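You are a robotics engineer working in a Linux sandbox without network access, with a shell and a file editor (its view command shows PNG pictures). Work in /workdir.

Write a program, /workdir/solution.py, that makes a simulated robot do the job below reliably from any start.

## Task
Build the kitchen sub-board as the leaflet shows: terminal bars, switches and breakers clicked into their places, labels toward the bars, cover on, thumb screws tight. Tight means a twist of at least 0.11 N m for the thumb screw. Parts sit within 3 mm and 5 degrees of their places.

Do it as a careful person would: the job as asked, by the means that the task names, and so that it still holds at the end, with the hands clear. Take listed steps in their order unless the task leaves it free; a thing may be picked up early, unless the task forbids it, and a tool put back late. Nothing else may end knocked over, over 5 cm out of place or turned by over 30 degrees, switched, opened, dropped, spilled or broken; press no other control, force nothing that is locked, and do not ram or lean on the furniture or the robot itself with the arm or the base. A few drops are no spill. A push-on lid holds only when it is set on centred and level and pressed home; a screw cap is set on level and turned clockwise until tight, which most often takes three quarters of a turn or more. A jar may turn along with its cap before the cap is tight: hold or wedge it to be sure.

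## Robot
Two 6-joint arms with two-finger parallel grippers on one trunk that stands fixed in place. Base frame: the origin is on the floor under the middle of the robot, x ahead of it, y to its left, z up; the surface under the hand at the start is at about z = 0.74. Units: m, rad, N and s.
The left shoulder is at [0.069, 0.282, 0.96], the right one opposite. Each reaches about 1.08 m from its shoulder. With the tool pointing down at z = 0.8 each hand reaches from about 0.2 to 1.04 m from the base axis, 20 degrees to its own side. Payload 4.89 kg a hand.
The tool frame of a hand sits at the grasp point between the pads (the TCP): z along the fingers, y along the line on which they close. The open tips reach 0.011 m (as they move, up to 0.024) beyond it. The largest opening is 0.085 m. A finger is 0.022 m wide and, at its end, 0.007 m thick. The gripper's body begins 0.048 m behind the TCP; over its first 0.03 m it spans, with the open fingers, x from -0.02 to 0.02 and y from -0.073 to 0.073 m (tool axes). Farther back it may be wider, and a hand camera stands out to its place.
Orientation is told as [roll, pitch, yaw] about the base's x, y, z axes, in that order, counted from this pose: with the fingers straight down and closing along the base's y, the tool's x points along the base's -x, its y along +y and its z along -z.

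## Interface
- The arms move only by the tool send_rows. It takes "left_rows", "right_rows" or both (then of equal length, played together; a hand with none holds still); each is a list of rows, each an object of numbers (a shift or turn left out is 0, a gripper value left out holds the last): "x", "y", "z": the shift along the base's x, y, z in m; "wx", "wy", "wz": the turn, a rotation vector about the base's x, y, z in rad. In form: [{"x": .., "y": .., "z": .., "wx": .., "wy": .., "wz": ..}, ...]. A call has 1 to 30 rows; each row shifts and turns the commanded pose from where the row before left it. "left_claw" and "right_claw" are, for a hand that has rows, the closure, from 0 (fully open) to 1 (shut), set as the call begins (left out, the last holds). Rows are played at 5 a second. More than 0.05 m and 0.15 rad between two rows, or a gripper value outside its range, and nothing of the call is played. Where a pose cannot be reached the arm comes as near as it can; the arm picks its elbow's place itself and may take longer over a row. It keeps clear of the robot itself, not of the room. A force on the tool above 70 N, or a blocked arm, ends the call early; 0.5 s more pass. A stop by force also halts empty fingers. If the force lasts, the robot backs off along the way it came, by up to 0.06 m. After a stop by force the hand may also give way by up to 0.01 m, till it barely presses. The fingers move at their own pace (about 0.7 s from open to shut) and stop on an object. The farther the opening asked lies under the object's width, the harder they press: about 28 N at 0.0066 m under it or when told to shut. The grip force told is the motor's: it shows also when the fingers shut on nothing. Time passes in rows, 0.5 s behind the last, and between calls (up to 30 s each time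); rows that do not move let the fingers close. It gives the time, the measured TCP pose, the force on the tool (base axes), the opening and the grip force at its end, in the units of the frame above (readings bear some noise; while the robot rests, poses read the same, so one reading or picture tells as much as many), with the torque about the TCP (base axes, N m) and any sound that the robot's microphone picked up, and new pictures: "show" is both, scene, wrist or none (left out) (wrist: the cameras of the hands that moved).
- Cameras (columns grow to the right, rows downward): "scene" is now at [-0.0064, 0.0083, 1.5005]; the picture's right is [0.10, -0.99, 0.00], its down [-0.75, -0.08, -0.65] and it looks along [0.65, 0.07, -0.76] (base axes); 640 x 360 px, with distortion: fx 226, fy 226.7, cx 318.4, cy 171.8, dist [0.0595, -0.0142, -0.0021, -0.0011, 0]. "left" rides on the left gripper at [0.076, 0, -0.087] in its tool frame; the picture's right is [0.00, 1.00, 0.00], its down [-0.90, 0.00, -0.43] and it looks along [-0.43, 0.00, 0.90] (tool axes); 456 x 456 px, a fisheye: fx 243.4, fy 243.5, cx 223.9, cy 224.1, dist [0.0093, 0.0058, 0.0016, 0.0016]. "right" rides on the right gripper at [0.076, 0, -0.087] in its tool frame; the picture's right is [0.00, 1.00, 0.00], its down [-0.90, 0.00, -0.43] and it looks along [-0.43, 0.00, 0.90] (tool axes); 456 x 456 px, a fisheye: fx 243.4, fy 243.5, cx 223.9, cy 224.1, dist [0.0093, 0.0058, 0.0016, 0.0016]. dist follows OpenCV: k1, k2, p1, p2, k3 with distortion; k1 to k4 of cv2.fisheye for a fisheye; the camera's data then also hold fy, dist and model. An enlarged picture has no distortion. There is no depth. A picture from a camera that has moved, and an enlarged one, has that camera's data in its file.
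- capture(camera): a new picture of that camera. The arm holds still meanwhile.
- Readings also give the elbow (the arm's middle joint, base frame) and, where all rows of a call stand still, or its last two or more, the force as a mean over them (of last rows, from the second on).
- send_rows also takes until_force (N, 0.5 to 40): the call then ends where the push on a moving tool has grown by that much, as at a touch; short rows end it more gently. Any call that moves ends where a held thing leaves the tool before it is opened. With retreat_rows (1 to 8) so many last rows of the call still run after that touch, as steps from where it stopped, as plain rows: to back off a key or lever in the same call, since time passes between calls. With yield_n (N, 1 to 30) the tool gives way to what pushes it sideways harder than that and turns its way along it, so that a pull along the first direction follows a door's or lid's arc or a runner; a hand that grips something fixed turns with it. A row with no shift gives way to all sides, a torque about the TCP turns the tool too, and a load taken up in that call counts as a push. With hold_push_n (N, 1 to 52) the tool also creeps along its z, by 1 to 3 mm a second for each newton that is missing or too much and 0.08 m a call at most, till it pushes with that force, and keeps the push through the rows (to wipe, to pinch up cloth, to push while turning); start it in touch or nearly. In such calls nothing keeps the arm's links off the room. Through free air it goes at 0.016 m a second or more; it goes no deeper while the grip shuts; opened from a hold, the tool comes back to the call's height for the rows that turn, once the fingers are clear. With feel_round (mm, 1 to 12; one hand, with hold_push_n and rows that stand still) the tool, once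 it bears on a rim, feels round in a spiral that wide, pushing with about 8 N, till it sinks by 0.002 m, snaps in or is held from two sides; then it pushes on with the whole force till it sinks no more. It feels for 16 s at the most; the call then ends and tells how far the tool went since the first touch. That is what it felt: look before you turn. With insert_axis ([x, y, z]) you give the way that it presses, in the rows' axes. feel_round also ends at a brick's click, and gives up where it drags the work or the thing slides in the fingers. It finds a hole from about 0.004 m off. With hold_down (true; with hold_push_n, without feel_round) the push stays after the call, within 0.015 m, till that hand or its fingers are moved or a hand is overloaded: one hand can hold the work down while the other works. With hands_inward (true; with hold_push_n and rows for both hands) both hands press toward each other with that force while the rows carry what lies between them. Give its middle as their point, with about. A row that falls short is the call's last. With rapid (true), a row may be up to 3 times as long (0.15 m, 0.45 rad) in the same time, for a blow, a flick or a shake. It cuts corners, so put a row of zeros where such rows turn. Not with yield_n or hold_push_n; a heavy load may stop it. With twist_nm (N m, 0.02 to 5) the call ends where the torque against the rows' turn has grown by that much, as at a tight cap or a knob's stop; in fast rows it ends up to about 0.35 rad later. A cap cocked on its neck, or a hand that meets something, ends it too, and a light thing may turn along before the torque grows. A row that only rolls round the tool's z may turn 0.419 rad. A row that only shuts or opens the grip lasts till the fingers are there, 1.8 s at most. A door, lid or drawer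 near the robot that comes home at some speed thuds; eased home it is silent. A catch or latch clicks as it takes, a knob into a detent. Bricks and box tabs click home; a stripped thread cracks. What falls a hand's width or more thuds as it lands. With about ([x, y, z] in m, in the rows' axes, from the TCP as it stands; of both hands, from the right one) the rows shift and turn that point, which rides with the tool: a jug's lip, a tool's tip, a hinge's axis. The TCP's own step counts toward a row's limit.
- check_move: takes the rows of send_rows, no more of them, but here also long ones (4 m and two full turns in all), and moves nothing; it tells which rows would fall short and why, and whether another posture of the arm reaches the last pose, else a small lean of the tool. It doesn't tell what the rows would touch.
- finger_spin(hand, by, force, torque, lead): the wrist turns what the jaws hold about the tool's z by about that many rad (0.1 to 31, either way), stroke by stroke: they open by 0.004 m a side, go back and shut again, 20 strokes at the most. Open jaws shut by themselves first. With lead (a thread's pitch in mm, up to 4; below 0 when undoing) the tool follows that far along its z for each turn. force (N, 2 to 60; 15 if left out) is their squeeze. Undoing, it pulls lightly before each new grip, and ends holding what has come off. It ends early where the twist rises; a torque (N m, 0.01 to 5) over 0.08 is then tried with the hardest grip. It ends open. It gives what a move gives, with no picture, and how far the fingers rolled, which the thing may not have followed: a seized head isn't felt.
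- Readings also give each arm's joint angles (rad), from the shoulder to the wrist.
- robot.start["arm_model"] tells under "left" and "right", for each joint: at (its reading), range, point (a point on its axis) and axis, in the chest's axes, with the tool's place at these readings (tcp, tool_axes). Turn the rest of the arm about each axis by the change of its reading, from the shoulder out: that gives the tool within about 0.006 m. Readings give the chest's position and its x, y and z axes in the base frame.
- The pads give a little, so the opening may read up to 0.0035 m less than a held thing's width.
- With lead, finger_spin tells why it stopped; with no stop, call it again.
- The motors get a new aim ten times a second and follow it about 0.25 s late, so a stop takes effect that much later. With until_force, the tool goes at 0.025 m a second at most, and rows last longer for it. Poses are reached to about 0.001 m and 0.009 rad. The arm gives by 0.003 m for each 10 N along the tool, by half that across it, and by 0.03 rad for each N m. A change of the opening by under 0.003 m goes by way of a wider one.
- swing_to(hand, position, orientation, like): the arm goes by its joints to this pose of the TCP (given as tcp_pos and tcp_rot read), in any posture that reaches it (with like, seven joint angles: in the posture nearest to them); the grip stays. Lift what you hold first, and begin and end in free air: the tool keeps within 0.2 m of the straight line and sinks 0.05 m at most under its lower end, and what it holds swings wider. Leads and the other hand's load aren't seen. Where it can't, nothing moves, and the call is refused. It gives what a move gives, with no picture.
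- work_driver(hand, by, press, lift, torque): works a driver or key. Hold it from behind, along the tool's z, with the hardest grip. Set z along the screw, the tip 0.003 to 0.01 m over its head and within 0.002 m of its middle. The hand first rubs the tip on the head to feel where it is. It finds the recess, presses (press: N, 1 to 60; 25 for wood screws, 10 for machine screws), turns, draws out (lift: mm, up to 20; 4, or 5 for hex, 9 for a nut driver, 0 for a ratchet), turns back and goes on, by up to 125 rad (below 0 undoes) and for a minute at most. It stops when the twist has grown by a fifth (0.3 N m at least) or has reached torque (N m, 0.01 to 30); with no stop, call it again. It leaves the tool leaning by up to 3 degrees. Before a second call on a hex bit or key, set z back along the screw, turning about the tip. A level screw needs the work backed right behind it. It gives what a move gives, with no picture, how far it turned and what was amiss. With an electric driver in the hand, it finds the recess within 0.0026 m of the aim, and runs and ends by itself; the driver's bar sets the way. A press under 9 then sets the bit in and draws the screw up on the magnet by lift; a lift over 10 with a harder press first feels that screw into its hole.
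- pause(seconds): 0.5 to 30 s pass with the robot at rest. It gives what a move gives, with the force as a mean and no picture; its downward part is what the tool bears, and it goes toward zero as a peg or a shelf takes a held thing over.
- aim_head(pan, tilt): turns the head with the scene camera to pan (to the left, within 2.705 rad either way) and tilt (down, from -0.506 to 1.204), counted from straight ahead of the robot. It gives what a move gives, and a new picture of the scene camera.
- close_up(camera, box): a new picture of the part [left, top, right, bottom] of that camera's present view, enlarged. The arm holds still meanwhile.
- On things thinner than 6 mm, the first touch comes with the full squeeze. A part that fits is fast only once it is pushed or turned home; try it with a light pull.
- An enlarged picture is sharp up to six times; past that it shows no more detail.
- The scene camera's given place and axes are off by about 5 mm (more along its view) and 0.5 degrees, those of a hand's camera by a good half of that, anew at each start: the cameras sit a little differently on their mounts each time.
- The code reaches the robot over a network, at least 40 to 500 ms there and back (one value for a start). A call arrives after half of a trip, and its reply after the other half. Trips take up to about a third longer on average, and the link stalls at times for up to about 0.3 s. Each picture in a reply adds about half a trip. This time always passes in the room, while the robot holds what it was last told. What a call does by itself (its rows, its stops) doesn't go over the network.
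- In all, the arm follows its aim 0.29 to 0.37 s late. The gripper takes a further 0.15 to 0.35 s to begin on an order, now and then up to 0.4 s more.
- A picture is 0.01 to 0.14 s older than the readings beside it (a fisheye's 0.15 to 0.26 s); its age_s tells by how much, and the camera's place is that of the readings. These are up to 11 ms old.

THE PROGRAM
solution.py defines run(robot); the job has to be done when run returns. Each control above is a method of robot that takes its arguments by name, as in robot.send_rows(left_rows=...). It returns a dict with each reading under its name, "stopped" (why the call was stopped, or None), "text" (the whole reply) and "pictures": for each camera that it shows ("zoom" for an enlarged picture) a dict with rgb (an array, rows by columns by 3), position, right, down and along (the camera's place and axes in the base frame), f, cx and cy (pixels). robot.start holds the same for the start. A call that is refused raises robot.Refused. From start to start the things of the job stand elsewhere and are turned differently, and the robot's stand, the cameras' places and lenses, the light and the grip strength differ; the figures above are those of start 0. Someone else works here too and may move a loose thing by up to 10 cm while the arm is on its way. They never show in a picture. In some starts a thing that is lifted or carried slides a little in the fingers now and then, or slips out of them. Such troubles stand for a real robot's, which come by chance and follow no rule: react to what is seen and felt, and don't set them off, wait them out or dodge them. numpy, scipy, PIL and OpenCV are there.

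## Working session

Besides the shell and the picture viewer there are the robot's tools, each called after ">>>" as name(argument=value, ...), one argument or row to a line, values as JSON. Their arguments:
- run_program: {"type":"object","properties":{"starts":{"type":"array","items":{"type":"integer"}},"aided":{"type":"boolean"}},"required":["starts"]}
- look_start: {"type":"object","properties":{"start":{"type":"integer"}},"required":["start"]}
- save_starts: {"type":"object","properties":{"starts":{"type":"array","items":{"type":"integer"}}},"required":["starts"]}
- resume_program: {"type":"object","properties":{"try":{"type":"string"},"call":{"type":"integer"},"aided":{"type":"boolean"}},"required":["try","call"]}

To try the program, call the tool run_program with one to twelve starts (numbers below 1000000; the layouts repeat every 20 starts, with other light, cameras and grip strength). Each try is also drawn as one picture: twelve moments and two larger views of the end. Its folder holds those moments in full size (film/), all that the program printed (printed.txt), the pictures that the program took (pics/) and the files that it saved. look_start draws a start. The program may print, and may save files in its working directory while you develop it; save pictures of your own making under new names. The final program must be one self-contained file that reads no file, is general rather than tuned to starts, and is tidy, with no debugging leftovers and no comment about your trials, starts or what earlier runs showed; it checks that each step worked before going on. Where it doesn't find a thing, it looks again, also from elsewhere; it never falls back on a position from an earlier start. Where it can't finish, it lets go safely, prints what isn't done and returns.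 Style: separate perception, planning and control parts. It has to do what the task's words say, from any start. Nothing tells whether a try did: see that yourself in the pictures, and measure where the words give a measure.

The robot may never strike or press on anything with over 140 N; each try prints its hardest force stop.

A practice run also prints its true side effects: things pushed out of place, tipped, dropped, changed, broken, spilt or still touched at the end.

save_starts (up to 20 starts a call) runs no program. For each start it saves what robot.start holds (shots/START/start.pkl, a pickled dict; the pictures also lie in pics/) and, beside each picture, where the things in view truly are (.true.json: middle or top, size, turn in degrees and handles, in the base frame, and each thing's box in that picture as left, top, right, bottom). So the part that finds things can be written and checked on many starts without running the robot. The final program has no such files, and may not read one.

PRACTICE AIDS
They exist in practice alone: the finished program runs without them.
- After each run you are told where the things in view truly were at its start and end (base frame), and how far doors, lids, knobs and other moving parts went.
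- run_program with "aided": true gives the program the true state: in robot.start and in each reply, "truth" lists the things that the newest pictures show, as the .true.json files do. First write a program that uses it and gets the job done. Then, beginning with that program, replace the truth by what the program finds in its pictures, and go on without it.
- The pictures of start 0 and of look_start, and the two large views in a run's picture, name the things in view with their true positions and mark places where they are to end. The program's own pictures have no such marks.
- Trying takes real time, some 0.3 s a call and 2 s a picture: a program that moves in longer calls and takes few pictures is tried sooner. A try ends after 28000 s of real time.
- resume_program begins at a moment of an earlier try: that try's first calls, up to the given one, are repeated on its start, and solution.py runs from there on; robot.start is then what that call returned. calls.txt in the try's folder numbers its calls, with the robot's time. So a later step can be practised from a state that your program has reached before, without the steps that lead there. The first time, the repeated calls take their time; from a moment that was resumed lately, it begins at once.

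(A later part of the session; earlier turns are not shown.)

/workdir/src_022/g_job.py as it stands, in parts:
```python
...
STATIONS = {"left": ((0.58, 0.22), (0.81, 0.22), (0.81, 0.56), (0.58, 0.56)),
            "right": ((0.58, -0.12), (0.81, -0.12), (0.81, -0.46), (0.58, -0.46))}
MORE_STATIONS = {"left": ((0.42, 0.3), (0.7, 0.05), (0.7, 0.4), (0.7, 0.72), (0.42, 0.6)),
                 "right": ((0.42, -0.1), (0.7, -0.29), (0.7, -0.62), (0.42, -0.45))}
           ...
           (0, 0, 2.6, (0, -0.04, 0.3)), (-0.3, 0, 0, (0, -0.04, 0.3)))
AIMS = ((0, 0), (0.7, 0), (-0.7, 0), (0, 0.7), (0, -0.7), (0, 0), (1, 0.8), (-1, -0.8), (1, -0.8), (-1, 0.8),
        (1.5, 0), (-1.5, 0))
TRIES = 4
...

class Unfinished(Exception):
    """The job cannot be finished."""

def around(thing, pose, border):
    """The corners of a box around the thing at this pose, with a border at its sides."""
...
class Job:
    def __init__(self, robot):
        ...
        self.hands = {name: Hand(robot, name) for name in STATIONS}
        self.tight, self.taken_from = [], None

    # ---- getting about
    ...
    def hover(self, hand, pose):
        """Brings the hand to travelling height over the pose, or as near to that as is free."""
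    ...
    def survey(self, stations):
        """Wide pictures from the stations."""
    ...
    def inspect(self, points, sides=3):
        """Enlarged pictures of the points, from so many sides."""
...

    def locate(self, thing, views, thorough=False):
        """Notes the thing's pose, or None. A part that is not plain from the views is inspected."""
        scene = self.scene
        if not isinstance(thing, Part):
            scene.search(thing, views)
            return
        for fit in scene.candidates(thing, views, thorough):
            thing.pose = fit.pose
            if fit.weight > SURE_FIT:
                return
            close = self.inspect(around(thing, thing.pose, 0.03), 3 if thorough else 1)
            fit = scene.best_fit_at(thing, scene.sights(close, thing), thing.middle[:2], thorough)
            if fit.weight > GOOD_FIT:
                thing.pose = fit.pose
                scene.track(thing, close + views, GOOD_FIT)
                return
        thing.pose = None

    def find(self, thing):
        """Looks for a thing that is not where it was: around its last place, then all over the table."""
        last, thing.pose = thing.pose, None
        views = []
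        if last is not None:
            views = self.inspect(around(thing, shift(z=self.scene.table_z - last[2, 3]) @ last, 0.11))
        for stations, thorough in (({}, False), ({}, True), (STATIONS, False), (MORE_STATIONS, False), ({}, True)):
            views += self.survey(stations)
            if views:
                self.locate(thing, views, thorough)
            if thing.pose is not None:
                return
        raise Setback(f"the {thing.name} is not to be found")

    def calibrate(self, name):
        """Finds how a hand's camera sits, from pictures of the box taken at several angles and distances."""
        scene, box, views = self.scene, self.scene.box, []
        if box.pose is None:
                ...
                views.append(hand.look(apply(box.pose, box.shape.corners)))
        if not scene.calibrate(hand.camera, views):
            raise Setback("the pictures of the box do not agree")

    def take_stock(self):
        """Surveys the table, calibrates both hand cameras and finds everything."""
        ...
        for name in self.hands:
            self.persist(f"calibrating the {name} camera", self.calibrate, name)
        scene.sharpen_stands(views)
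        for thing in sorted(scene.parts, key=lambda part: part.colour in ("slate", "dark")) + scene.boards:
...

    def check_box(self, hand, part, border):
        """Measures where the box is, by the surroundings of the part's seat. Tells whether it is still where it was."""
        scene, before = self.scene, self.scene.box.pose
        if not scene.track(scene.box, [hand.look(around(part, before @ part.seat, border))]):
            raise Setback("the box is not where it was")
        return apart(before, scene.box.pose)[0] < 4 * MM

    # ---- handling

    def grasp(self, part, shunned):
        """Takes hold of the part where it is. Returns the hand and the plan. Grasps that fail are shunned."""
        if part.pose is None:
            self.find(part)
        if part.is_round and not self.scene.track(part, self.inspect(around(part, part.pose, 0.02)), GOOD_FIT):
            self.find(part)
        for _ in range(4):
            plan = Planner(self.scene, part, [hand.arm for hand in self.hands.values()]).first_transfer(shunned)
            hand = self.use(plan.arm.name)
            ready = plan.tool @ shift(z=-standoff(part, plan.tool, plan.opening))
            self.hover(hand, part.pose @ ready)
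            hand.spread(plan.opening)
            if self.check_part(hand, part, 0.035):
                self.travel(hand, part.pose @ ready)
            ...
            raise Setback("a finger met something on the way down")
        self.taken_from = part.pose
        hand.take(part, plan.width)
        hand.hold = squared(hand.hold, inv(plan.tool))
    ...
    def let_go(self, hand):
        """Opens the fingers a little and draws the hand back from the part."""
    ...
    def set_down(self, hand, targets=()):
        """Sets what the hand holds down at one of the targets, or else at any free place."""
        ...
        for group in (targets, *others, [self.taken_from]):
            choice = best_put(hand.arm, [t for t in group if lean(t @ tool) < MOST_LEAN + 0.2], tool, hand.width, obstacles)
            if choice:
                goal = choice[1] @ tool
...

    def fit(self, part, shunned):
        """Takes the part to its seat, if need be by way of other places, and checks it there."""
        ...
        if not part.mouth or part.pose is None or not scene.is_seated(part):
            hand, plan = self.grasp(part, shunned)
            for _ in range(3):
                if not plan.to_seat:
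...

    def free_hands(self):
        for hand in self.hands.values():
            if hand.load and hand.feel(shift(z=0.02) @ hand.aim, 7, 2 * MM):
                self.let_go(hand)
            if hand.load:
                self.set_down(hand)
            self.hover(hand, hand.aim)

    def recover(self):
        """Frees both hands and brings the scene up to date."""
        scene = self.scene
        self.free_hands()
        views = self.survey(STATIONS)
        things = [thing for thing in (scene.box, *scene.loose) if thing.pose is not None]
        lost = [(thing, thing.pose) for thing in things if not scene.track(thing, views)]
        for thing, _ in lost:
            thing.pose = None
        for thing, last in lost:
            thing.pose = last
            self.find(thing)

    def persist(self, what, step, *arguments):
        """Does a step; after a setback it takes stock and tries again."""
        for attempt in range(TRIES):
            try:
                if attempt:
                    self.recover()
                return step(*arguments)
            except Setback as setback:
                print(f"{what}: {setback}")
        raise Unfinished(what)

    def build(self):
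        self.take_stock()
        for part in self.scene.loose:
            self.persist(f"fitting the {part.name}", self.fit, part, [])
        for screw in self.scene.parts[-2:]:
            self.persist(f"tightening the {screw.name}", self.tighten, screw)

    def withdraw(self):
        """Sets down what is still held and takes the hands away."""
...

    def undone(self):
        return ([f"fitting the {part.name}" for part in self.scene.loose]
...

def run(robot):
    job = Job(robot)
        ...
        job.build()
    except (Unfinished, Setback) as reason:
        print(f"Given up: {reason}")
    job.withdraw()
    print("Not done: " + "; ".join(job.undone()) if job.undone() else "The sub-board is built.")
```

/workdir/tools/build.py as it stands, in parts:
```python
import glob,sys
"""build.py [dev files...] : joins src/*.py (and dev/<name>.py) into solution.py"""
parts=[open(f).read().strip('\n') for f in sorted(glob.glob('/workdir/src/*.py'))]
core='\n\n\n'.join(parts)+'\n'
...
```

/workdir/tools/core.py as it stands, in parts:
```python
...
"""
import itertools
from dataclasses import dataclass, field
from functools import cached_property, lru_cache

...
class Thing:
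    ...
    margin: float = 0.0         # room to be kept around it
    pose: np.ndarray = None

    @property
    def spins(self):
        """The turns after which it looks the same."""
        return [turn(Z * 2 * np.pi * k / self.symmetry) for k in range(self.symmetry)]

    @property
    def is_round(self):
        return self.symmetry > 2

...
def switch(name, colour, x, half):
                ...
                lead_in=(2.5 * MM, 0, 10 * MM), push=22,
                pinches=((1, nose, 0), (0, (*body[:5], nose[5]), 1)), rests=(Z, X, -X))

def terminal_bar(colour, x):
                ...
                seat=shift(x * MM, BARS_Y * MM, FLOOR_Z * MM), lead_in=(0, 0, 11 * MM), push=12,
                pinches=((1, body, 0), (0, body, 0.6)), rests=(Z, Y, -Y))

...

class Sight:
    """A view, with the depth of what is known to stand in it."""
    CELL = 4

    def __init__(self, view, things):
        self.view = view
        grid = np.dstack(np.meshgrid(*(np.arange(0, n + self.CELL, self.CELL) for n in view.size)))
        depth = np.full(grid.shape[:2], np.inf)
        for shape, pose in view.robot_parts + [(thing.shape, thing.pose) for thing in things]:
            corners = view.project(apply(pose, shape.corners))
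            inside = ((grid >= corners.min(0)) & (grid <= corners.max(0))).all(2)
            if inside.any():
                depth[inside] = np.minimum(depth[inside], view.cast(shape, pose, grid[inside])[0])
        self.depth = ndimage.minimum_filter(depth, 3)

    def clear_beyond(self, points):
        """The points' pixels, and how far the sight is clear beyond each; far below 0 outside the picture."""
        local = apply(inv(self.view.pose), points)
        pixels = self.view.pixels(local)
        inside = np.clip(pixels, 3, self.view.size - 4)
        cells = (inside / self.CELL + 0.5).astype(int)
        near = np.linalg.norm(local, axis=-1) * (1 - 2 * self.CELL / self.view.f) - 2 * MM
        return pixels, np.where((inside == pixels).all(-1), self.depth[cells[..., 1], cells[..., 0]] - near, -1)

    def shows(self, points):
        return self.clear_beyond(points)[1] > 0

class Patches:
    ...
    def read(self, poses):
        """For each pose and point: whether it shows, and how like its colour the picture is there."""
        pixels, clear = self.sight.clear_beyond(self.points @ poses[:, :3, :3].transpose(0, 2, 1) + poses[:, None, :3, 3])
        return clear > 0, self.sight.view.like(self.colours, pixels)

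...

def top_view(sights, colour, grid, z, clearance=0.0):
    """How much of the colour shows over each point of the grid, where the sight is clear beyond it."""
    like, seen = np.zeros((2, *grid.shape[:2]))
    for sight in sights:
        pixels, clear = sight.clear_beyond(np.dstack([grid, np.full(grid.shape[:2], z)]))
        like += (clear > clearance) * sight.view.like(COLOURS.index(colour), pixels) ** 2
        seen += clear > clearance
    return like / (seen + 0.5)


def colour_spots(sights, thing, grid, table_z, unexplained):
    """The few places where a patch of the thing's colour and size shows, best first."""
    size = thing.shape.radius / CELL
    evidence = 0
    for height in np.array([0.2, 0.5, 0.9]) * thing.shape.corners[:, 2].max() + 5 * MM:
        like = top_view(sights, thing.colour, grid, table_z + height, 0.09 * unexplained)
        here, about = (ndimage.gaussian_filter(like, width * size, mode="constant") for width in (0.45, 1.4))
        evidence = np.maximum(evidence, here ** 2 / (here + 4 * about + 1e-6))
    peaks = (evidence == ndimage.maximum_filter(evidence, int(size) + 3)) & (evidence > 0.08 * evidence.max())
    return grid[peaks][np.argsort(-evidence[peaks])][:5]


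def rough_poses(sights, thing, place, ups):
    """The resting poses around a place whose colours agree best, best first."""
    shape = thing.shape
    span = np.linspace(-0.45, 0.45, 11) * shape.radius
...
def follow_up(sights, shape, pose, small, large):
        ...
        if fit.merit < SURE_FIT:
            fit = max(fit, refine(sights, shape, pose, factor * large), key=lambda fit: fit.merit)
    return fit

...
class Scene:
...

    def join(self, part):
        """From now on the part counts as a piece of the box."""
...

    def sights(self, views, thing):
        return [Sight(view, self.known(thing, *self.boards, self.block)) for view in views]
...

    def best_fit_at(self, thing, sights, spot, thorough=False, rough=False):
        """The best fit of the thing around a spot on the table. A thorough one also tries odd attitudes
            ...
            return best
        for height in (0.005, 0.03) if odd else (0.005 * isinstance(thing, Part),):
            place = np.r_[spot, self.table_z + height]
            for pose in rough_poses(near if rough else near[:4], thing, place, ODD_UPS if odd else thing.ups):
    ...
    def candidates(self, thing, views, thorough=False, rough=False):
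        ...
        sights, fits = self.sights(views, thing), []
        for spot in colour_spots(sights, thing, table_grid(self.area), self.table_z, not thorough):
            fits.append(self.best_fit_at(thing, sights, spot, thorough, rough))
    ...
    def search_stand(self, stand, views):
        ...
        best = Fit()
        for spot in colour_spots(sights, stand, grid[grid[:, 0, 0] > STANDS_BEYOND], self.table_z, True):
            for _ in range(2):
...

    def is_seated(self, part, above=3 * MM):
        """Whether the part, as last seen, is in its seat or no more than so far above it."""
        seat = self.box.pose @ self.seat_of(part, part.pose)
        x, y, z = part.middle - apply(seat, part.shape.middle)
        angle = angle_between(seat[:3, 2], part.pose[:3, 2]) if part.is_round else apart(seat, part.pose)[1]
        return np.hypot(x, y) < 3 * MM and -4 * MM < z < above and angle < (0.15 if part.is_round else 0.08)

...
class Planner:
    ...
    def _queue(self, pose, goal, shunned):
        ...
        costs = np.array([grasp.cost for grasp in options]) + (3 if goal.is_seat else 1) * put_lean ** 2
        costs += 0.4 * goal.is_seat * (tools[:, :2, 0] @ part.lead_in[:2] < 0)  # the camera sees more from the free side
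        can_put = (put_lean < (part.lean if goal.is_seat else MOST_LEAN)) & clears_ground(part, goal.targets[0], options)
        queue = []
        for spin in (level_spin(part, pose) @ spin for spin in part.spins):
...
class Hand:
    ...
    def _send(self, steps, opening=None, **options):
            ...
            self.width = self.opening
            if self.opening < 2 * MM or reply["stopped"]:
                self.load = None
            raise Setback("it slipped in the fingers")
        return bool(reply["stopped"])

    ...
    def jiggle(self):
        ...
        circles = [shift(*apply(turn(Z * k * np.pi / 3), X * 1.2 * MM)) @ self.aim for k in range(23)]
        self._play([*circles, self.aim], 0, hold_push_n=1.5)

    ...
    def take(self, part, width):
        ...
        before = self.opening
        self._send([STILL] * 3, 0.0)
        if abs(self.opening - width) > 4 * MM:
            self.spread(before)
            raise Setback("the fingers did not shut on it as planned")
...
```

```bash
cd /workdir/tools; export OMP_NUM_THREADS=1 OPENBLAS_NUM_THREADS=1; cat show.py | head -40; cat data.py; python show.py 022_start523 99 2>&1 | tail -2; cd ..; python - <<'E'
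import glob,re,numpy as np,collections
W=collections.defaultdict(list); M=collections.defaultdict(list)
for d in sorted(glob.glob('/workdir/runs/022_*')+glob.glob('/workdir/runs/019_*')):
    w=None
    for l in open(d+'/log.txt'):
        m=re.search(r'plan .* w(\d+)/',l)
        if m: w=int(m[1])
        m=re.search(r" 3 \{'\w+_claw': 1.0\}.* w([\d.]+) ",l)
        if m: W[w].append(float(m[1]))
        m=re.search(r'see (first thu|second th|back box) v(\S+) e([\d.]+) c([\d.]+) .*true d\[(.*?)\]',l)
        if m:
            dd=np.linalg.norm([float(x) for x in m[5].split()])
            M[m[1]=='back box', 'single' if m[2][0]!='*' else '3' if len(m[2])==3 else 'many', dd<3.5].append((float(m[3])+float(m[4]))/2)
for w,v in W.items(): print(w,len(v),np.percentile(v,[0,5,50,95,100]))
for k,v in sorted(M.items()): print(k,len(v),np.percentile(v,[0,2,10,50,100]).round(2))
E
```

```text
from data import *
a=sys.argv[1:]; k=2 if 'big' in a else 1; ov='raw' not in a; a=[x for x in a if x not in('big','raw')]
Run(a[0]).show([int(x) for x in a[1:]],k,2 if k==2 else 4,ov)
import sys,glob,pickle,time
sys.path.insert(0,'/workdir/tools')
import core
from core import *
np.set_printoptions(precision=2,suppress=True,linewidth=170)
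NAMES={'sub-board back box':'back box','sub-board cover':'cover','red main switch':'main switch','grey trip switch':'trip switch','purple hob breaker':'hob breaker','orange oven breaker':'oven breaker','teal socket breaker':'socket breaker','yellow light breaker':'light breaker','sub-board leaflet':'leaflet stand'}
def load(d):
    log,truth,start=pickle.load(open(d+'/log.pkl','rb'))
    cams={k:Camera() for k in('left','right','scene')}; views=[]
    for l in log:
        h=l['hand']; parts=[]
        if h!='scene':
            r=l['read']; parts=[(hand_shape(0.085),frame(Rotation.from_euler('xyz',r[h+'_tcp_rot']).as_matrix(),r[h+'_tcp_pos'])@DOWN)]
        views.append(View(l['pic'],cams[h],parts))
    for c in cams.values(): c.balance([v for v in views if v.camera is c],0.74)
    import os
    if os.path.exists(d+'/cal.pkl'):
        for h,c in pickle.load(open(d+'/cal.pkl','rb')).items(): cams[h].correction=c
    T={}
    for t in truth:
        n=NAMES.get(t['name'],t['name'])
        if n=='thumb screw':
            n='first thumb screw' if 'first thumb screw' not in T or np.linalg.norm(np.subtract(T['first thumb screw']['centre'],t['centre']))<0.015 else 'second thumb screw'
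        if n=='sub-board parts board': n='first board' if t['size'][2]>0.02 else 'second board'; t=dict(t,centre=[*t['centre'][:2],0.7445])
        T[n]=t
    if 'first board' in T:
        t=T['first board']; T['block']=dict(t,centre=apply(shift(*t['centre'][:2],0.74)@turn(Z*np.radians(t['yaw'])),screw_block().shape.middle))
    return views,cams,T
def everything(s): return [s.box,*s.stands,*s.boards,s.block,*s.parts]
def true_pose(th,t):
    R=turn(Z*np.radians(t['yaw']))
    return shift(*(np.array(t['centre'])-apply(R,th.shape.middle)))@R
def draw(view,things,img=None,col=(0,255,0),k=2):
    if img is None: img=cv2.resize(np.clip(view.rgb,0,255).astype(np.uint8),None,fx=k,fy=k,interpolation=cv2.INTER_CUBIC)
    for th in things:
        if th.pose is None: continue
        o=Outline(Sight(view,[t for t in things if t is not th and t.pose is not None and 'board' not in t.name]),th.shape,th.pose)
        for p,pl in zip(view.project(apply(th.pose,o.points)),o.plain):
            x,y=np.round((p+0.5)*k-0.5).astype(int)
            if 0<=y<img.shape[0] and 0<=x<img.shape[1]: img[y,x]=col if pl else (255,0,255)
    return img
def labels(view,things,step=2):
    g=np.dstack(np.meshgrid(*(np.arange(0,n,step) for n in view.size))); D=np.full(g.shape[:2],np.inf); L=np.full(g.shape[:2],'table',object)
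    for shape,pose,ok in [(s,p,False) for s,p in view.robot_parts]+things:
        c=view.project(apply(pose,shape.corners)); m=((g>=c.min(0))&(g<=c.max(0))).all(2)
        if not m.any(): continue
        d,p=view.cast(shape,pose,g[m])[:2]; near=d<D[m]; idx=tuple(i[near] for i in np.nonzero(m))
        D[idx]=d[near]; L[idx]=shape.colours[p[near]] if ok else 'x'
    return L
class Run:
    def __init__(self,tag):
        self.d=tag if '/' in str(tag) else sorted(glob.glob('/workdir/runs/*_start%s'%tag))[-1]
        self.L=pickle.load(open(self.d+'/log.pkl','rb')); self.V=self.L['views']; self.end=self.L['states'][max(self.L['states'])][1]
        self.cams={h:Camera(*c) for h,c in self.end['cams'].items()}; self.cams['scene']=Camera(table=self.end['head'])
    def view(self,i):
        r=self.V[i]; S=r['stated']
        pic=dict(rgb=cv2.imdecode(r['png'],1),right=S[:3,0],down=S[:3,1],along=S[:3,2],position=S[:3,3],f=r['f'],cx=r['centre'][0]-PIXEL_OFFSET[0],cy=r['centre'][1]-PIXEL_OFFSET[1])
        return View(pic,self.cams[r['hand']],[] if r['tool'] is None else [(hand_shape(r['opening']),r['tool'])])
    def scene(self,i,after=True):
        r=self.V[i]; s=Scene(); s.table_z=self.end['table_z']; P=dict(r['before'])
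        if after: P.update({n:p for n,p,*_ in r['fits']})
        for t in everything(s): t.pose=P.get(t.name)
        for p in s.parts:
            if p.name in r['fitted']: s.join(p)
        return s
    def truth(self,i): return {NAMES.get(k,k):v for k,v in self.V[i]['truth'].items()}
    def show(self,idx,k=1,cols=4,overlay=True):
        ims=[]
        for i in idx:
            v=self.view(i); s=self.scene(i); im=draw(v,[t for t in s.known() if 'stand' not in t.name] if overlay else [],k=k); im=cv2.resize(im,(456*k,456*k)) if im.shape[:2]!=(456*k,456*k) else im
            cv2.putText(im,str(i),(4,16),0,0.5,(255,255,0),1); ims.append(im)
        cols=min(cols,len(ims)); ims+=[ims[0]*0]*(-len(ims)%cols)
        cv2.imwrite('/workdir/view/a.png',np.vstack([np.hstack(ims[j:j+cols]) for j in range(0,len(ims),cols)])[...,::-1])
def state_scene(R,what):
    st=next(v[1] for n,v in R.L['states'].items() if what in v[0]); s=Scene(); s.table_z=st['table_z']
    for t in everything(s): t.pose=st['poses'][t.name]
    for p in s.parts:
        if p.name in st['fitted']: s.join(p)
    return s
def part(s,n): return next(t for t in everything(s) if n in t.name)
def top_map(scenes,extra=(),k=0.55):
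    ims=[]
    for j,s in enumerate(scenes):
        im=np.full((int(1000*k),int(1700*k),3),255,np.uint8)
        px=lambda P:np.int32(np.c_[(0.9-P[:,1])*1000*k,(1.25-P[:,0])*1000*k])
        for t in [*s.boards,s.block,*s.stands,s.box,*s.loose]:
            if t.pose is None: continue
            for sp in t.shape.spans:
                P=apply(t.pose,np.array(list(itertools.product(*sp)))); cv2.polylines(im,[cv2.convexHull(px(P))],True,(200,0,0) if isinstance(t,Part) else (120,120,120),1)
            cv2.putText(im,t.name[:6],tuple(map(int,px(t.middle[None])[0])),0,0.35,(0,0,200),1)
        for S in (extra[j] if extra else ()):
            for p,h in zip(S.poses,S.half):
                P=apply(p,np.array(list(itertools.product(*zip(-h,h))))); cv2.polylines(im,[cv2.convexHull(px(P))],True,(0,160,0),1)
        ims.append(im)
    ims+=[ims[0]*0+255]*(len(ims)%2 if len(ims)>1 else 0)
    cv2.imwrite('/workdir/view/a.png',np.vstack([np.hstack(ims[i:i+2]) for i in range(0,len(ims),2)]))
                                       ~~~~~~~~~~~~~~~~~~~~~~~~~~~~~~~~~~~~~~~~~~~~~~~~^^^^
IndexError: list index out of range
14 43 [13.6  13.71 14.   14.2  14.3 ]
45 154 [44.4   44.565 44.8   45.2   45.4  ]
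13 23 [13.8  13.81 14.1  14.3  14.3 ]
18 65 [18.2  18.2  18.6  19.18 22.7 ]
60 3 [59.8  59.81 59.9  60.17 60.2 ]
(False, '3', np.False_) 2 [0.65 0.65 0.65 0.65 0.66]
(False, '3', np.True_) 68 [0.64 0.7  0.72 0.76 0.88]
(False, 'many', np.False_) 6 [0.05 0.06 0.08 0.6  0.81]
(False, 'many', np.True_) 52 [0.62 0.64 0.67 0.73 0.8 ]
(False, 'single', np.False_) 11 [0.02 0.03 0.04 0.56 0.76]
(False, 'single', np.True_) 297 [0.62 0.67 0.71 0.79 0.88]
(True, '3', np.True_) 1 [0.65 0.65 0.65 0.65 0.65]
(True, 'many', np.True_) 31 [0.6  0.61 0.64 0.66 0.7 ]
(True, 'single', np.False_) 161 [0.6  0.67 0.69 0.76 0.86]
(True, 'single', np.True_) 970 [0.44 0.56 0.64 0.72 0.86]
```

```bash
cd /workdir/tools; export OMP_NUM_THREADS=1 OPENBLAS_NUM_THREADS=1; python show.py ../runs/022_start523 big 99 98; grep -h "see back box" ../runs/022_*/log.txt | python -c "
import sys,re,numpy as np
n=0
for l in sys.stdin:
    m=re.search(r'true d\[(.*?)\]',l)
    if m and np.linalg.norm([float(x) for x in m[1].split()])>3.5:
        n+=1
        if n%12==0: print(l.strip()[:130])
print(n)"
```

```text
48   144   see back box v16 e0.83 c0.73 s1.0 [550.7 58.2 781.4] y12.3 t0.3 | true d[-1.3 -1.8 6.4] y12 t0
35   101   see back box v15 e0.81 c0.74 s1.0 [550.1 -31.5 774.6] y84.8 t0.2 | true d[1.1 3.5 -0.4] y85 t0
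35   107   see back box v10 e0.86 c0.60 s1.0 [613.5 53.7 774.2] y-94.4 t0.2 | true d[4.5 0.7 -0.8] y-94 t0
48   133   see back box v16 e0.88 c0.74 s1.0 [573.7 61.2 778.6] y-87.7 t0.1 | true d[-3.3 0.2 3.6] y-88 t0
321   866   see back box v109 e0.79 c0.65 s0.5 [644.1 -4.6 778.8] y-168.7 t0.2 | true d[-1.9 -0.6 3.8] y-169 t0
60
```

View /workdir/view/a.png

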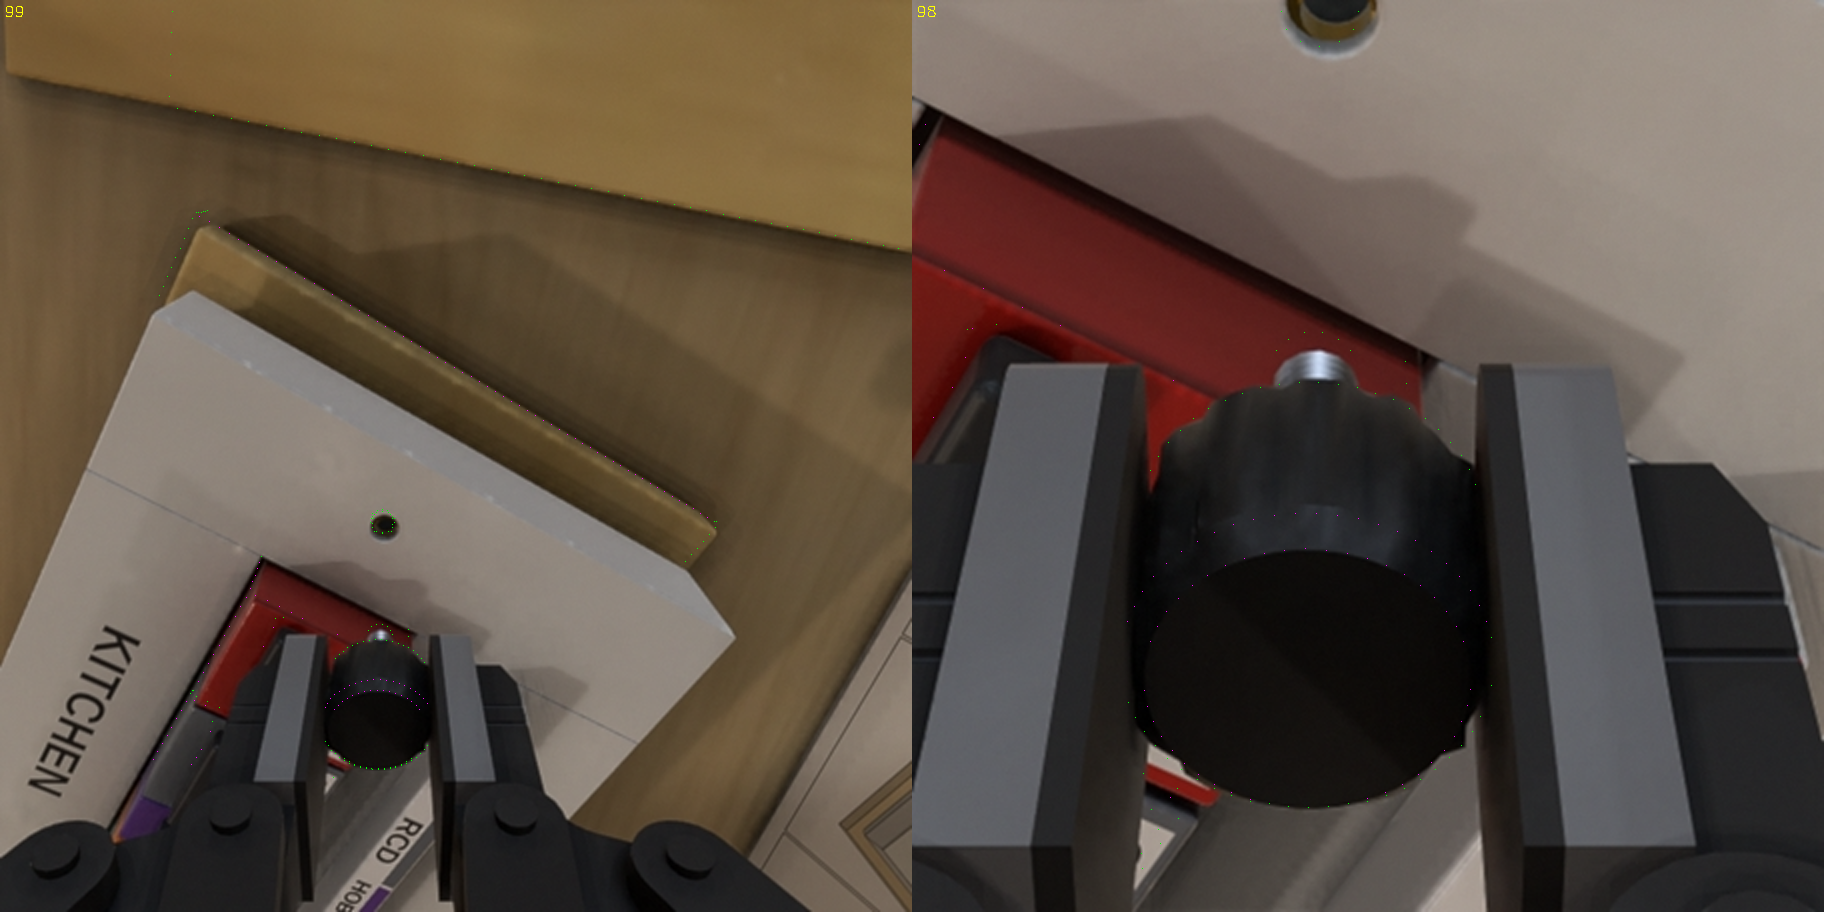

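```bash
cd /workdir; export OMP_NUM_THREADS=1 OPENBLAS_NUM_THREADS=1; PYTHONPATH=tools python - <<'E'
from ed import F
with F('b') as r:
    r('''    pose: np.ndarray = None

    @property
    def spins''','''    pose: np.ndarray = None
    last_place: np.ndarray = None

    def lose(self):
        """Notes that it is no longer where it was."""
        if self.pose is not None:
            self.last_place, self.pose = self.middle, None

    @property
    def spins''')
    r("rests=(Z, X, -X))","rests=(Z, X, -X, Y, -Y))")
    r("pinches=((1, body, 0), (0, body, 0.6)), rests=(Z, Y, -Y))","pinches=((1, body, 0), (0, body, 0.6), (2, (-24, 24, -4, 4, 0, 25.7), 1)), rests=(Z, Y, -Y))")
with F('c') as r:
    r.between('class Sight:','    def clear_beyond','''class Sight:
    """A view, with the depth and colour of what is known to stand in it."""
    CELL = 4

    def __init__(self, view, things):
        self.view = view
        grid = np.dstack(np.meshgrid(*(np.arange(0, n + self.CELL, self.CELL) for n in view.size)))
        depth, self.colours = np.full(grid.shape[:2], np.inf), np.full(grid.shape[:2], "nothing")
        for shape, pose in view.robot_parts + [(thing.shape, thing.pose) for thing in things]:
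            corners = view.project(apply(pose, shape.corners))
            inside = ((grid >= corners.min(0)) & (grid <= corners.max(0))).all(2)
            if inside.any():
                run, piece = view.cast(shape, pose, grid[inside])[:2]
                self.colours[inside] = np.where(run < depth[inside], shape.colours[piece], self.colours[inside])
                depth[inside] = np.minimum(depth[inside], run)
        self.depth = ndimage.minimum_filter(depth, 3)

    def _cells(self, pixels):
        column, row = np.moveaxis((np.clip(pixels, 0, self.view.size - 1) / self.CELL + 0.5).astype(int), -1, 0)
        return row, column

    def expects(self, colour, pixels):
        """Whether something known, of this colour or printed on, shows at the pixels."""
        return ndimage.maximum_filter(np.isin(self.colours, (colour, "paper", "label")), 3)[self._cells(pixels)]

''')
    r.between("        inside = np.clip(pixels, 3, self.view.size - 4)","    def shows","""        inside = (np.clip(pixels, 3, self.view.size - 4) == pixels).all(-1)
        near = np.linalg.norm(local, axis=-1) * (1 - 2 * self.CELL / self.view.f) - 2 * MM
        return pixels, np.where(inside, self.depth[self._cells(pixels)] - near, -1)

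""")
    r("""        pixels, clear = self.sight.clear_beyond(self.points @ poses[:, :3, :3].transpose(0, 2, 1) + poses[:, None, :3, 3])
""","""        points = self.points @ poses[:, :3, :3].transpose(0, 2, 1) + poses[:, None, :3, 3]
        pixels, clear = self.sight.clear_beyond(points)
""")
with F('d') as r:
    r.between('def top_view','def rough_poses','''def top_view(sights, colour, grid, z, clearance=0.0):
    """How much of the colour shows unexpectedly over each point of the grid, where the sight is clear beyond it."""
    like, seen = np.zeros((2, *grid.shape[:2]))
    for sight in sights:
        pixels, clear = sight.clear_beyond(np.dstack([grid, np.full(grid.shape[:2], z)]))
        telling = (clear > clearance) & ~sight.expects(colour, pixels)
        like += telling * sight.view.like(COLOURS.index(colour), pixels) ** 2
        seen += telling
    return like / (seen + 0.5)


def colour_spots(sights, thing, grid, table_z, anywhere=False):
    """The few places where a patch of the thing's colour and size shows, best first: in the open or else
    anywhere, also in front of other things and on top of them."""
    size, evidence = thing.shape.radius / CELL, 0
    heights = np.array([0.2, 0.5, 0.9]) * thing.shape.corners[:, 2].max() + 5 * MM
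    for height in np.arange(heights[0], heights[-1] + 0.1, 0.015) if anywhere else heights:
        like = top_view(sights, thing.colour, grid, table_z + height, 0 if anywhere else 0.09)
        here, about = (ndimage.gaussian_filter(like, width * size, mode="constant") for width in (0.45, 1.4))
        evidence = np.maximum(evidence, here ** 2 / (here + 4 * about + 1e-6))
    peaks = (evidence == ndimage.maximum_filter(evidence, int(size) + 3)) & (evidence > 0.08 * evidence.max())
    return grid[peaks][np.argsort(-evidence[peaks])][:5]


''')
    r("""            fit = max(fit, refine(sights, shape, pose, factor * large), key=lambda fit: fit.merit)
""","""            other = refine(sights, shape, pose, factor * large)
            fit = other if other.merit > fit.merit + 0.03 else fit
""")
    r.between('    def join(self, part):','    def sights(','''    def _rebuild_box(self):
        bare = back_box()
        self.box.shape, self.box.colour = bare.shape, bare.colour
        for part in self.fitted:
            self.box.shape = self.box.shape.with_part(part.shape, part.seat, loosely=part.mouth > 0)
            if part.shape.radius > 0.8 * bare.shape.radius:
                self.box.colour = part.colour

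    def join(self, part):
        """From now on the part counts as a piece of the box."""
        self.fitted.append(part)
        self._rebuild_box()

    def detach(self, part):
        """The part counts as loose again, and as lying in its seat."""
        self.fitted.remove(part)
        part.pose = self.box.pose @ part.seat
        self._rebuild_box()

''')
    r("""        for height in (0.005, 0.03) if odd else (0.005 * isinstance(thing, Part),):
""","""        for height in self.floors(thing, spot) if odd else (0.005 * isinstance(thing, Part),):
""")
    r('''    def best_fit_at(''','''    def floors(self, part, spot):
        """The heights over the table at which a part's lowest point may be around a spot."""
        column = Solids(shift(*spot, 0.5)[None], np.array([[*[0.6 * part.shape.radius] * 2, 0.5]]), np.zeros(1))
        others = Solids.joined([thing.shape.solids().at(thing.pose) for thing in self.known(part)])
        heights = np.arange(0.005, 0.1, 0.022)
        return [heights[0], *(height for height in heights[1:]
                              if column.at(shift(z=self.table_z + height - 0.012)).slack(others) < 0)]

    def best_fit_at(''')
    r("table_grid(self.area), self.table_z, not thorough)","table_grid(self.area), self.table_z, thorough)")
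    r("STANDS_BEYOND], self.table_z, True)","STANDS_BEYOND], self.table_z)")
    r('''    def is_seated(self, part, above=3 * MM):
        """Whether the part, as last seen, is in its seat or no more than so far above it."""
''','''    def is_seated(self, part, above=3 * MM):
        """Whether the part, as last seen, is in its seat or no more than so far above it."""
        if part.pose is None:
            return False
''')
    r("""        return np.hypot(x, y) < 3 * MM and -4 * MM < z < above and angle < (0.15 if part.is_round else 0.08)""",
      """        rocking = 0.02 * part.shape.radius * (part.mouth > 0)
        return np.hypot(x, y) < 3 * MM and -4 * MM < z < above + rocking and angle < (0.15 if part.is_round else 0.08)""")
with F('e') as r:
    r("""        costs += 0.4 * goal.is_seat * (tools[:, :2, 0] @ part.lead_in[:2] < 0)  # the camera sees more from the free side
        can_put = (put_lean < (part.lean if goal.is_seat else MOST_LEAN)) & clears_ground(part, goal.targets[0], options)
""","""        costs += 0.4 * goal.is_seat * (tools[:, :2, 0] @ part.lead_in[:2] < 0)  # the camera sees more on the free side
        can_put = put_lean < (part.lean if goal.is_seat else MOST_LEAN)
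        can_put &= clears_ground(part, goal.targets[0], options)
""")
with F('f') as r:
    r("""            if self.opening < 2 * MM or reply["stopped"]:
                self.load = None
""","""            if self.opening < 2 * MM or reply["stopped"]:
                self.load.lose()
                self.load = None
""")
    r("0, hold_push_n=1.5)","0, hold_push_n=1.5, insert_axis=[0, 0, -1])")
    r("""        self._send([STILL] * 3, 0.0)
        if abs(self.opening - width) > 4 * MM:
""","""        if self._send([STILL] * 3, 0.0):    # a stop halts the fingers
            self._send([STILL] * 3, 0.0)
        if abs(self.opening - width) > 2.5 * MM:
""")
with F('g') as r:
    r.between("AIMS = (","TRIES =","""# Where one push after another aims, in mm from the seat along the box's x and y.
AIMS = ((0, 0), (0.7, 0), (-0.7, 0), (0, 0.7), (0, -0.7), (0, 0), (1.5, 0), (-1.5, 0), (1, 0.8), (-1, -0.8),
        (1, -0.8), (-1, 0.8), (0, 0), (2, 0.5), (-2, -0.5), (0, 1.4), (0, -1.4), (2, -0.5), (-2, 0.5), (0, 0))
""")
    r.between("    def locate(","    def calibrate(",'''    def locate(self, thing, views, thorough=False):
        """Notes the thing's pose, or None. A part that is not plain from the views is inspected."""
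        scene = self.scene
        if not isinstance(thing, Part):
            scene.search(thing, views)
            return
        for fit in scene.candidates(thing, views, thorough):
            thing.pose = fit.pose
            if fit.weight > SURE_FIT:
                return
            close = self.inspect(around(thing, thing.pose, 0.03), 3 if thorough else 1)
            fit = scene.best_fit_at(thing, scene.sights(close, thing), thing.middle[:2], thorough)
            if fit.weight > GOOD_FIT:
                thing.pose = fit.pose
                scene.track(thing, close + views, GOOD_FIT)
                return
        thing.pose = None

    def find(self, thing):
        """Looks for a thing that is not where it was: around its last place, then all over the table."""
        thing.lose()
        views = []
        if thing.last_place is not None:
            guess = resting(thing.shape, Z, 0, np.r_[thing.last_place[:2], self.scene.table_z])
            views = self.inspect(around(thing, guess, 0.11))
        for stations, thorough in (({}, False), ({}, True), (STATIONS, False), (MORE_STATIONS, False), ({}, True)):
            views += self.survey(stations)
            if views:
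                self.locate(thing, views, thorough)
            if thing.pose is not None:
                return
        raise Setback(f"the {thing.name} is not to be found")

''')
    r.between("    def check_box(","    # ---- handling",'''    def check_box(self, hand, part, border):
        """Measures where the box is, by the surroundings of the part's seat. Tells whether it is still where it was."""
        scene, before = self.scene, self.scene.box.pose
        if not any(scene.track(scene.box, [hand.look(around(part, before @ part.seat, b))]) for b in (border, 0.15)):
            raise Setback("the box is not where it was")
        return apart(before, scene.box.pose)[0] < 4 * MM

    def check_fitted(self):
        """Inspects the fitted parts that can still be got at. Those out of their seats count as loose again."""
        scene, box = self.scene, self.scene.box
        covered = any(part.mouth for part in scene.fitted)
        parts = [part for part in scene.fitted if (part.is_round or not covered) and part not in self.tight]
        views = self.inspect(around(box, box.pose, 0)) if parts else []
        scene.track(box, views)
        for part in parts:
            scene.detach(part)
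            if not scene.track(part, views, GOOD_FIT if part.is_round else POOR_FIT):
                part.lose()
            elif scene.is_seated(part):
                scene.join(part)

''')
    r("""self.inspect(around(part, part.pose, 0.02)), GOOD_FIT):""","""self.inspect(around(part, part.pose, 0.02)), SURE_FIT):""")
    r("""            choice = best_put(hand.arm, [t for t in group if lean(t @ tool) < MOST_LEAN + 0.2], tool, hand.width, obstacles)
""","""            upright = [target for target in group if lean(target @ tool) < MOST_LEAN + 0.2]
            choice = best_put(hand.arm, upright, tool, hand.width, obstacles)
""")
    r.between("    def fit(self","            hand, plan = self.grasp(part, shunned)",'''    def fit(self, part):
        """Takes the part to its seat, if need be by way of other places, and checks it there."""
        scene = self.scene
        if not (scene.is_seated(part) and (part.mouth or part.clicked)):
''')
    r("            hand, plan = self.grasp(part, shunned)\n            for _","            hand, plan = self.grasp(part)\n            for _")
    r("                    hand, plan = self.grasp(part, shunned)","                    hand, plan = self.grasp(part)")
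    r("def grasp(self, part, shunned):","def grasp(self, part):")
    r('''Grasps that fail are shunned."""
''','''Grasps that fail are shunned."""
        shunned = self.shunned[part]
''')
    r("""        self.taken_from = part.pose
""","""        self.taken_from, part.clicked = part.pose, False
""")
    r("        self.tight, self.taken_from = [], None","        self.tight, self.taken_from = [], None\n        self.shunned = {part: [] for part in self.scene.parts}")
    r.between("    def free_hands(","    def withdraw(",'''    def free_hands(self):
        for hand in self.hands.values():
            if hand.load and hand.feel(shift(z=0.02) @ hand.aim, 7, 2 * MM):
                self.let_go(hand)
            if hand.load:
                self.set_down(hand)
            self.hover(hand, hand.aim)

    def recover(self):
        """Frees both hands and brings the scene up to date."""
        scene = self.scene
        self.free_hands()
        views = self.survey(STATIONS)
        for thing in (scene.box, *scene.loose):
            if thing.pose is not None and not scene.track(thing, views, GOOD_FIT if thing.is_round else FAIR_FIT):
                thing.lose()
        if scene.box.pose is None:
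            self.find(scene.box)
        self.check_fitted()
        for part in scene.loose:
            if part.pose is None and part.last_place is not None:
                self.find(part)

    def steps_left(self):
        """The steps that are not done, in their order: what each is called, how it is done, and to what."""
        return ([(f"fitting the {part.name}", self.fit, part) for part in self.scene.loose]
                + [(f"tightening the {screw.name}", self.tighten, screw)
                   for screw in self.scene.parts if screw.is_round and screw not in self.tight])

    def build(self):
        """Does one step after the other. After a setback it sees how things stand and goes on from there."""
        self.take_stock()
        setbacks, upset = Counter(), False
        while self.steps_left():
            what, step, part = self.steps_left()[0]
            try:
                self.recover() if upset else step(part)
                upset = False
            except Setback as setback:
                print(f"{what}: {setback}")
                setbacks[what] += 1
                upset = True
                if setbacks[what] >= TRIES:
                    raise

''')
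    r.between("    def undone(","def run(robot)","")
    r("""    except (Unfinished, Setback) as reason:""","""    except Setback as reason:""")
    r("""    print("Not done: " + "; ".join(job.undone()) if job.undone() else "The sub-board is built.")""",
      """    undone = [what for what, *_ in job.steps_left()]
    print("Not done: " + "; ".join(undone) if undone else "The sub-board is built.")""")
    r.between("class Unfinished","def around","")
    r("""            self.persist(f"calibrating the {name} camera", self.calibrate, name)
""","""            if not any(self.calibrate(name) for _ in range(3)):
                raise Setback(f"the {name} camera's pictures of the box do not agree")
""")
    r("""        if not scene.calibrate(hand.camera, views):
            raise Setback("the pictures of the box do not agree")
""","""        if scene.calibrate(hand.camera, views):
            return True
        box.lose()
        return False
""")
    r('''taken at several angles and distances."""''','''taken at several angles and distances.
        Tells whether they agree."""''')
with F('a') as r:
    r("import itertools\n","import itertools\nfrom collections import Counter\n")
E
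python tools/build.py - && python tools/names.py; tail -40 src/g_job.py; cat tools/ed.py tools/names.py
```

```text
undefined set()
unused []
long []
    def steps_left(self):
        """The steps that are not done, in their order: what each is called, how it is done, and to what."""
        return ([(f"fitting the {part.name}", self.fit, part) for part in self.scene.loose]
                + [(f"tightening the {screw.name}", self.tighten, screw)
                   for screw in self.scene.parts if screw.is_round and screw not in self.tight])

    def build(self):
        """Does one step after the other. After a setback it sees how things stand and goes on from there."""
        self.take_stock()
        setbacks, upset = Counter(), False
        while self.steps_left():
            what, step, part = self.steps_left()[0]
            try:
                self.recover() if upset else step(part)
                upset = False
            except Setback as setback:
                print(f"{what}: {setback}")
                setbacks[what] += 1
                upset = True
                if setbacks[what] >= TRIES:
                    raise

    def withdraw(self):
        """Sets down what is still held and takes the hands away."""
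        try:
            self.free_hands()
            for hand in self.hands.values():
                self.park(hand)
        except Setback as setback:
            print(f"taking the hands away: {setback}")

def run(robot):
    job = Job(robot)
    try:
        job.build()
    except Setback as reason:
        print(f"Given up: {reason}")
    job.withdraw()
    undone = [what for what, *_ in job.steps_left()]
    print("Not done: " + "; ".join(undone) if undone else "The sub-board is built.")
class F:
    def __init__(s,n):
        import glob
        s.p=glob.glob('/workdir/src/%s*.py'%n)[0] if len(n)==1 else n; s.s=open(s.p).read()
    def __enter__(s): return s
    def __call__(s,a,b):
        assert s.s.count(a)==1,(a,s.s.count(a)); s.s=s.s.replace(a,b)
    def between(s,a,b,new):
        assert s.s.count(a)==1,(a,s.s.count(a)); i=s.s.index(a); j=s.s.index(b,i+len(a)) if b else len(s.s); s.s=s.s[:i]+new+s.s[j:]
    def __exit__(s,t,*a):
        if t is None: open(s.p,'w').write(s.s)
import ast,builtins,sys
src=open('/workdir/tools/core.py').read(); t=ast.parse(src)
defined=set(dir(builtins))
for n in ast.walk(t):
    if isinstance(n,(ast.FunctionDef,ast.ClassDef)): defined.add(n.name)
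    elif isinstance(n,ast.Name) and isinstance(n.ctx,ast.Store): defined.add(n.id)
    elif isinstance(n,ast.arg): defined.add(n.arg)
    elif isinstance(n,ast.alias): defined.add((n.asname or n.name).split('.')[0])
    elif isinstance(n,ast.ExceptHandler) and n.name: defined.add(n.name)
used={n.id for n in ast.walk(t) if isinstance(n,ast.Name) and isinstance(n.ctx,ast.Load)}
attrs={n.attr for n in ast.walk(t) if isinstance(n,ast.Attribute)}
print('undefined',used-defined)
tops=[n.name for n in ast.walk(t) if isinstance(n,(ast.FunctionDef,ast.ClassDef))]+[x.id for n in t.body if isinstance(n,ast.Assign) for x in ast.walk(n) if isinstance(x,ast.Name) and isinstance(x.ctx,ast.Store)]
print('unused',[n for n in tops if n not in used and n not in attrs and not n.startswith('__')])
print('long',[i+1 for i,l in enumerate(src.split('\n')) if len(l)>120])
```

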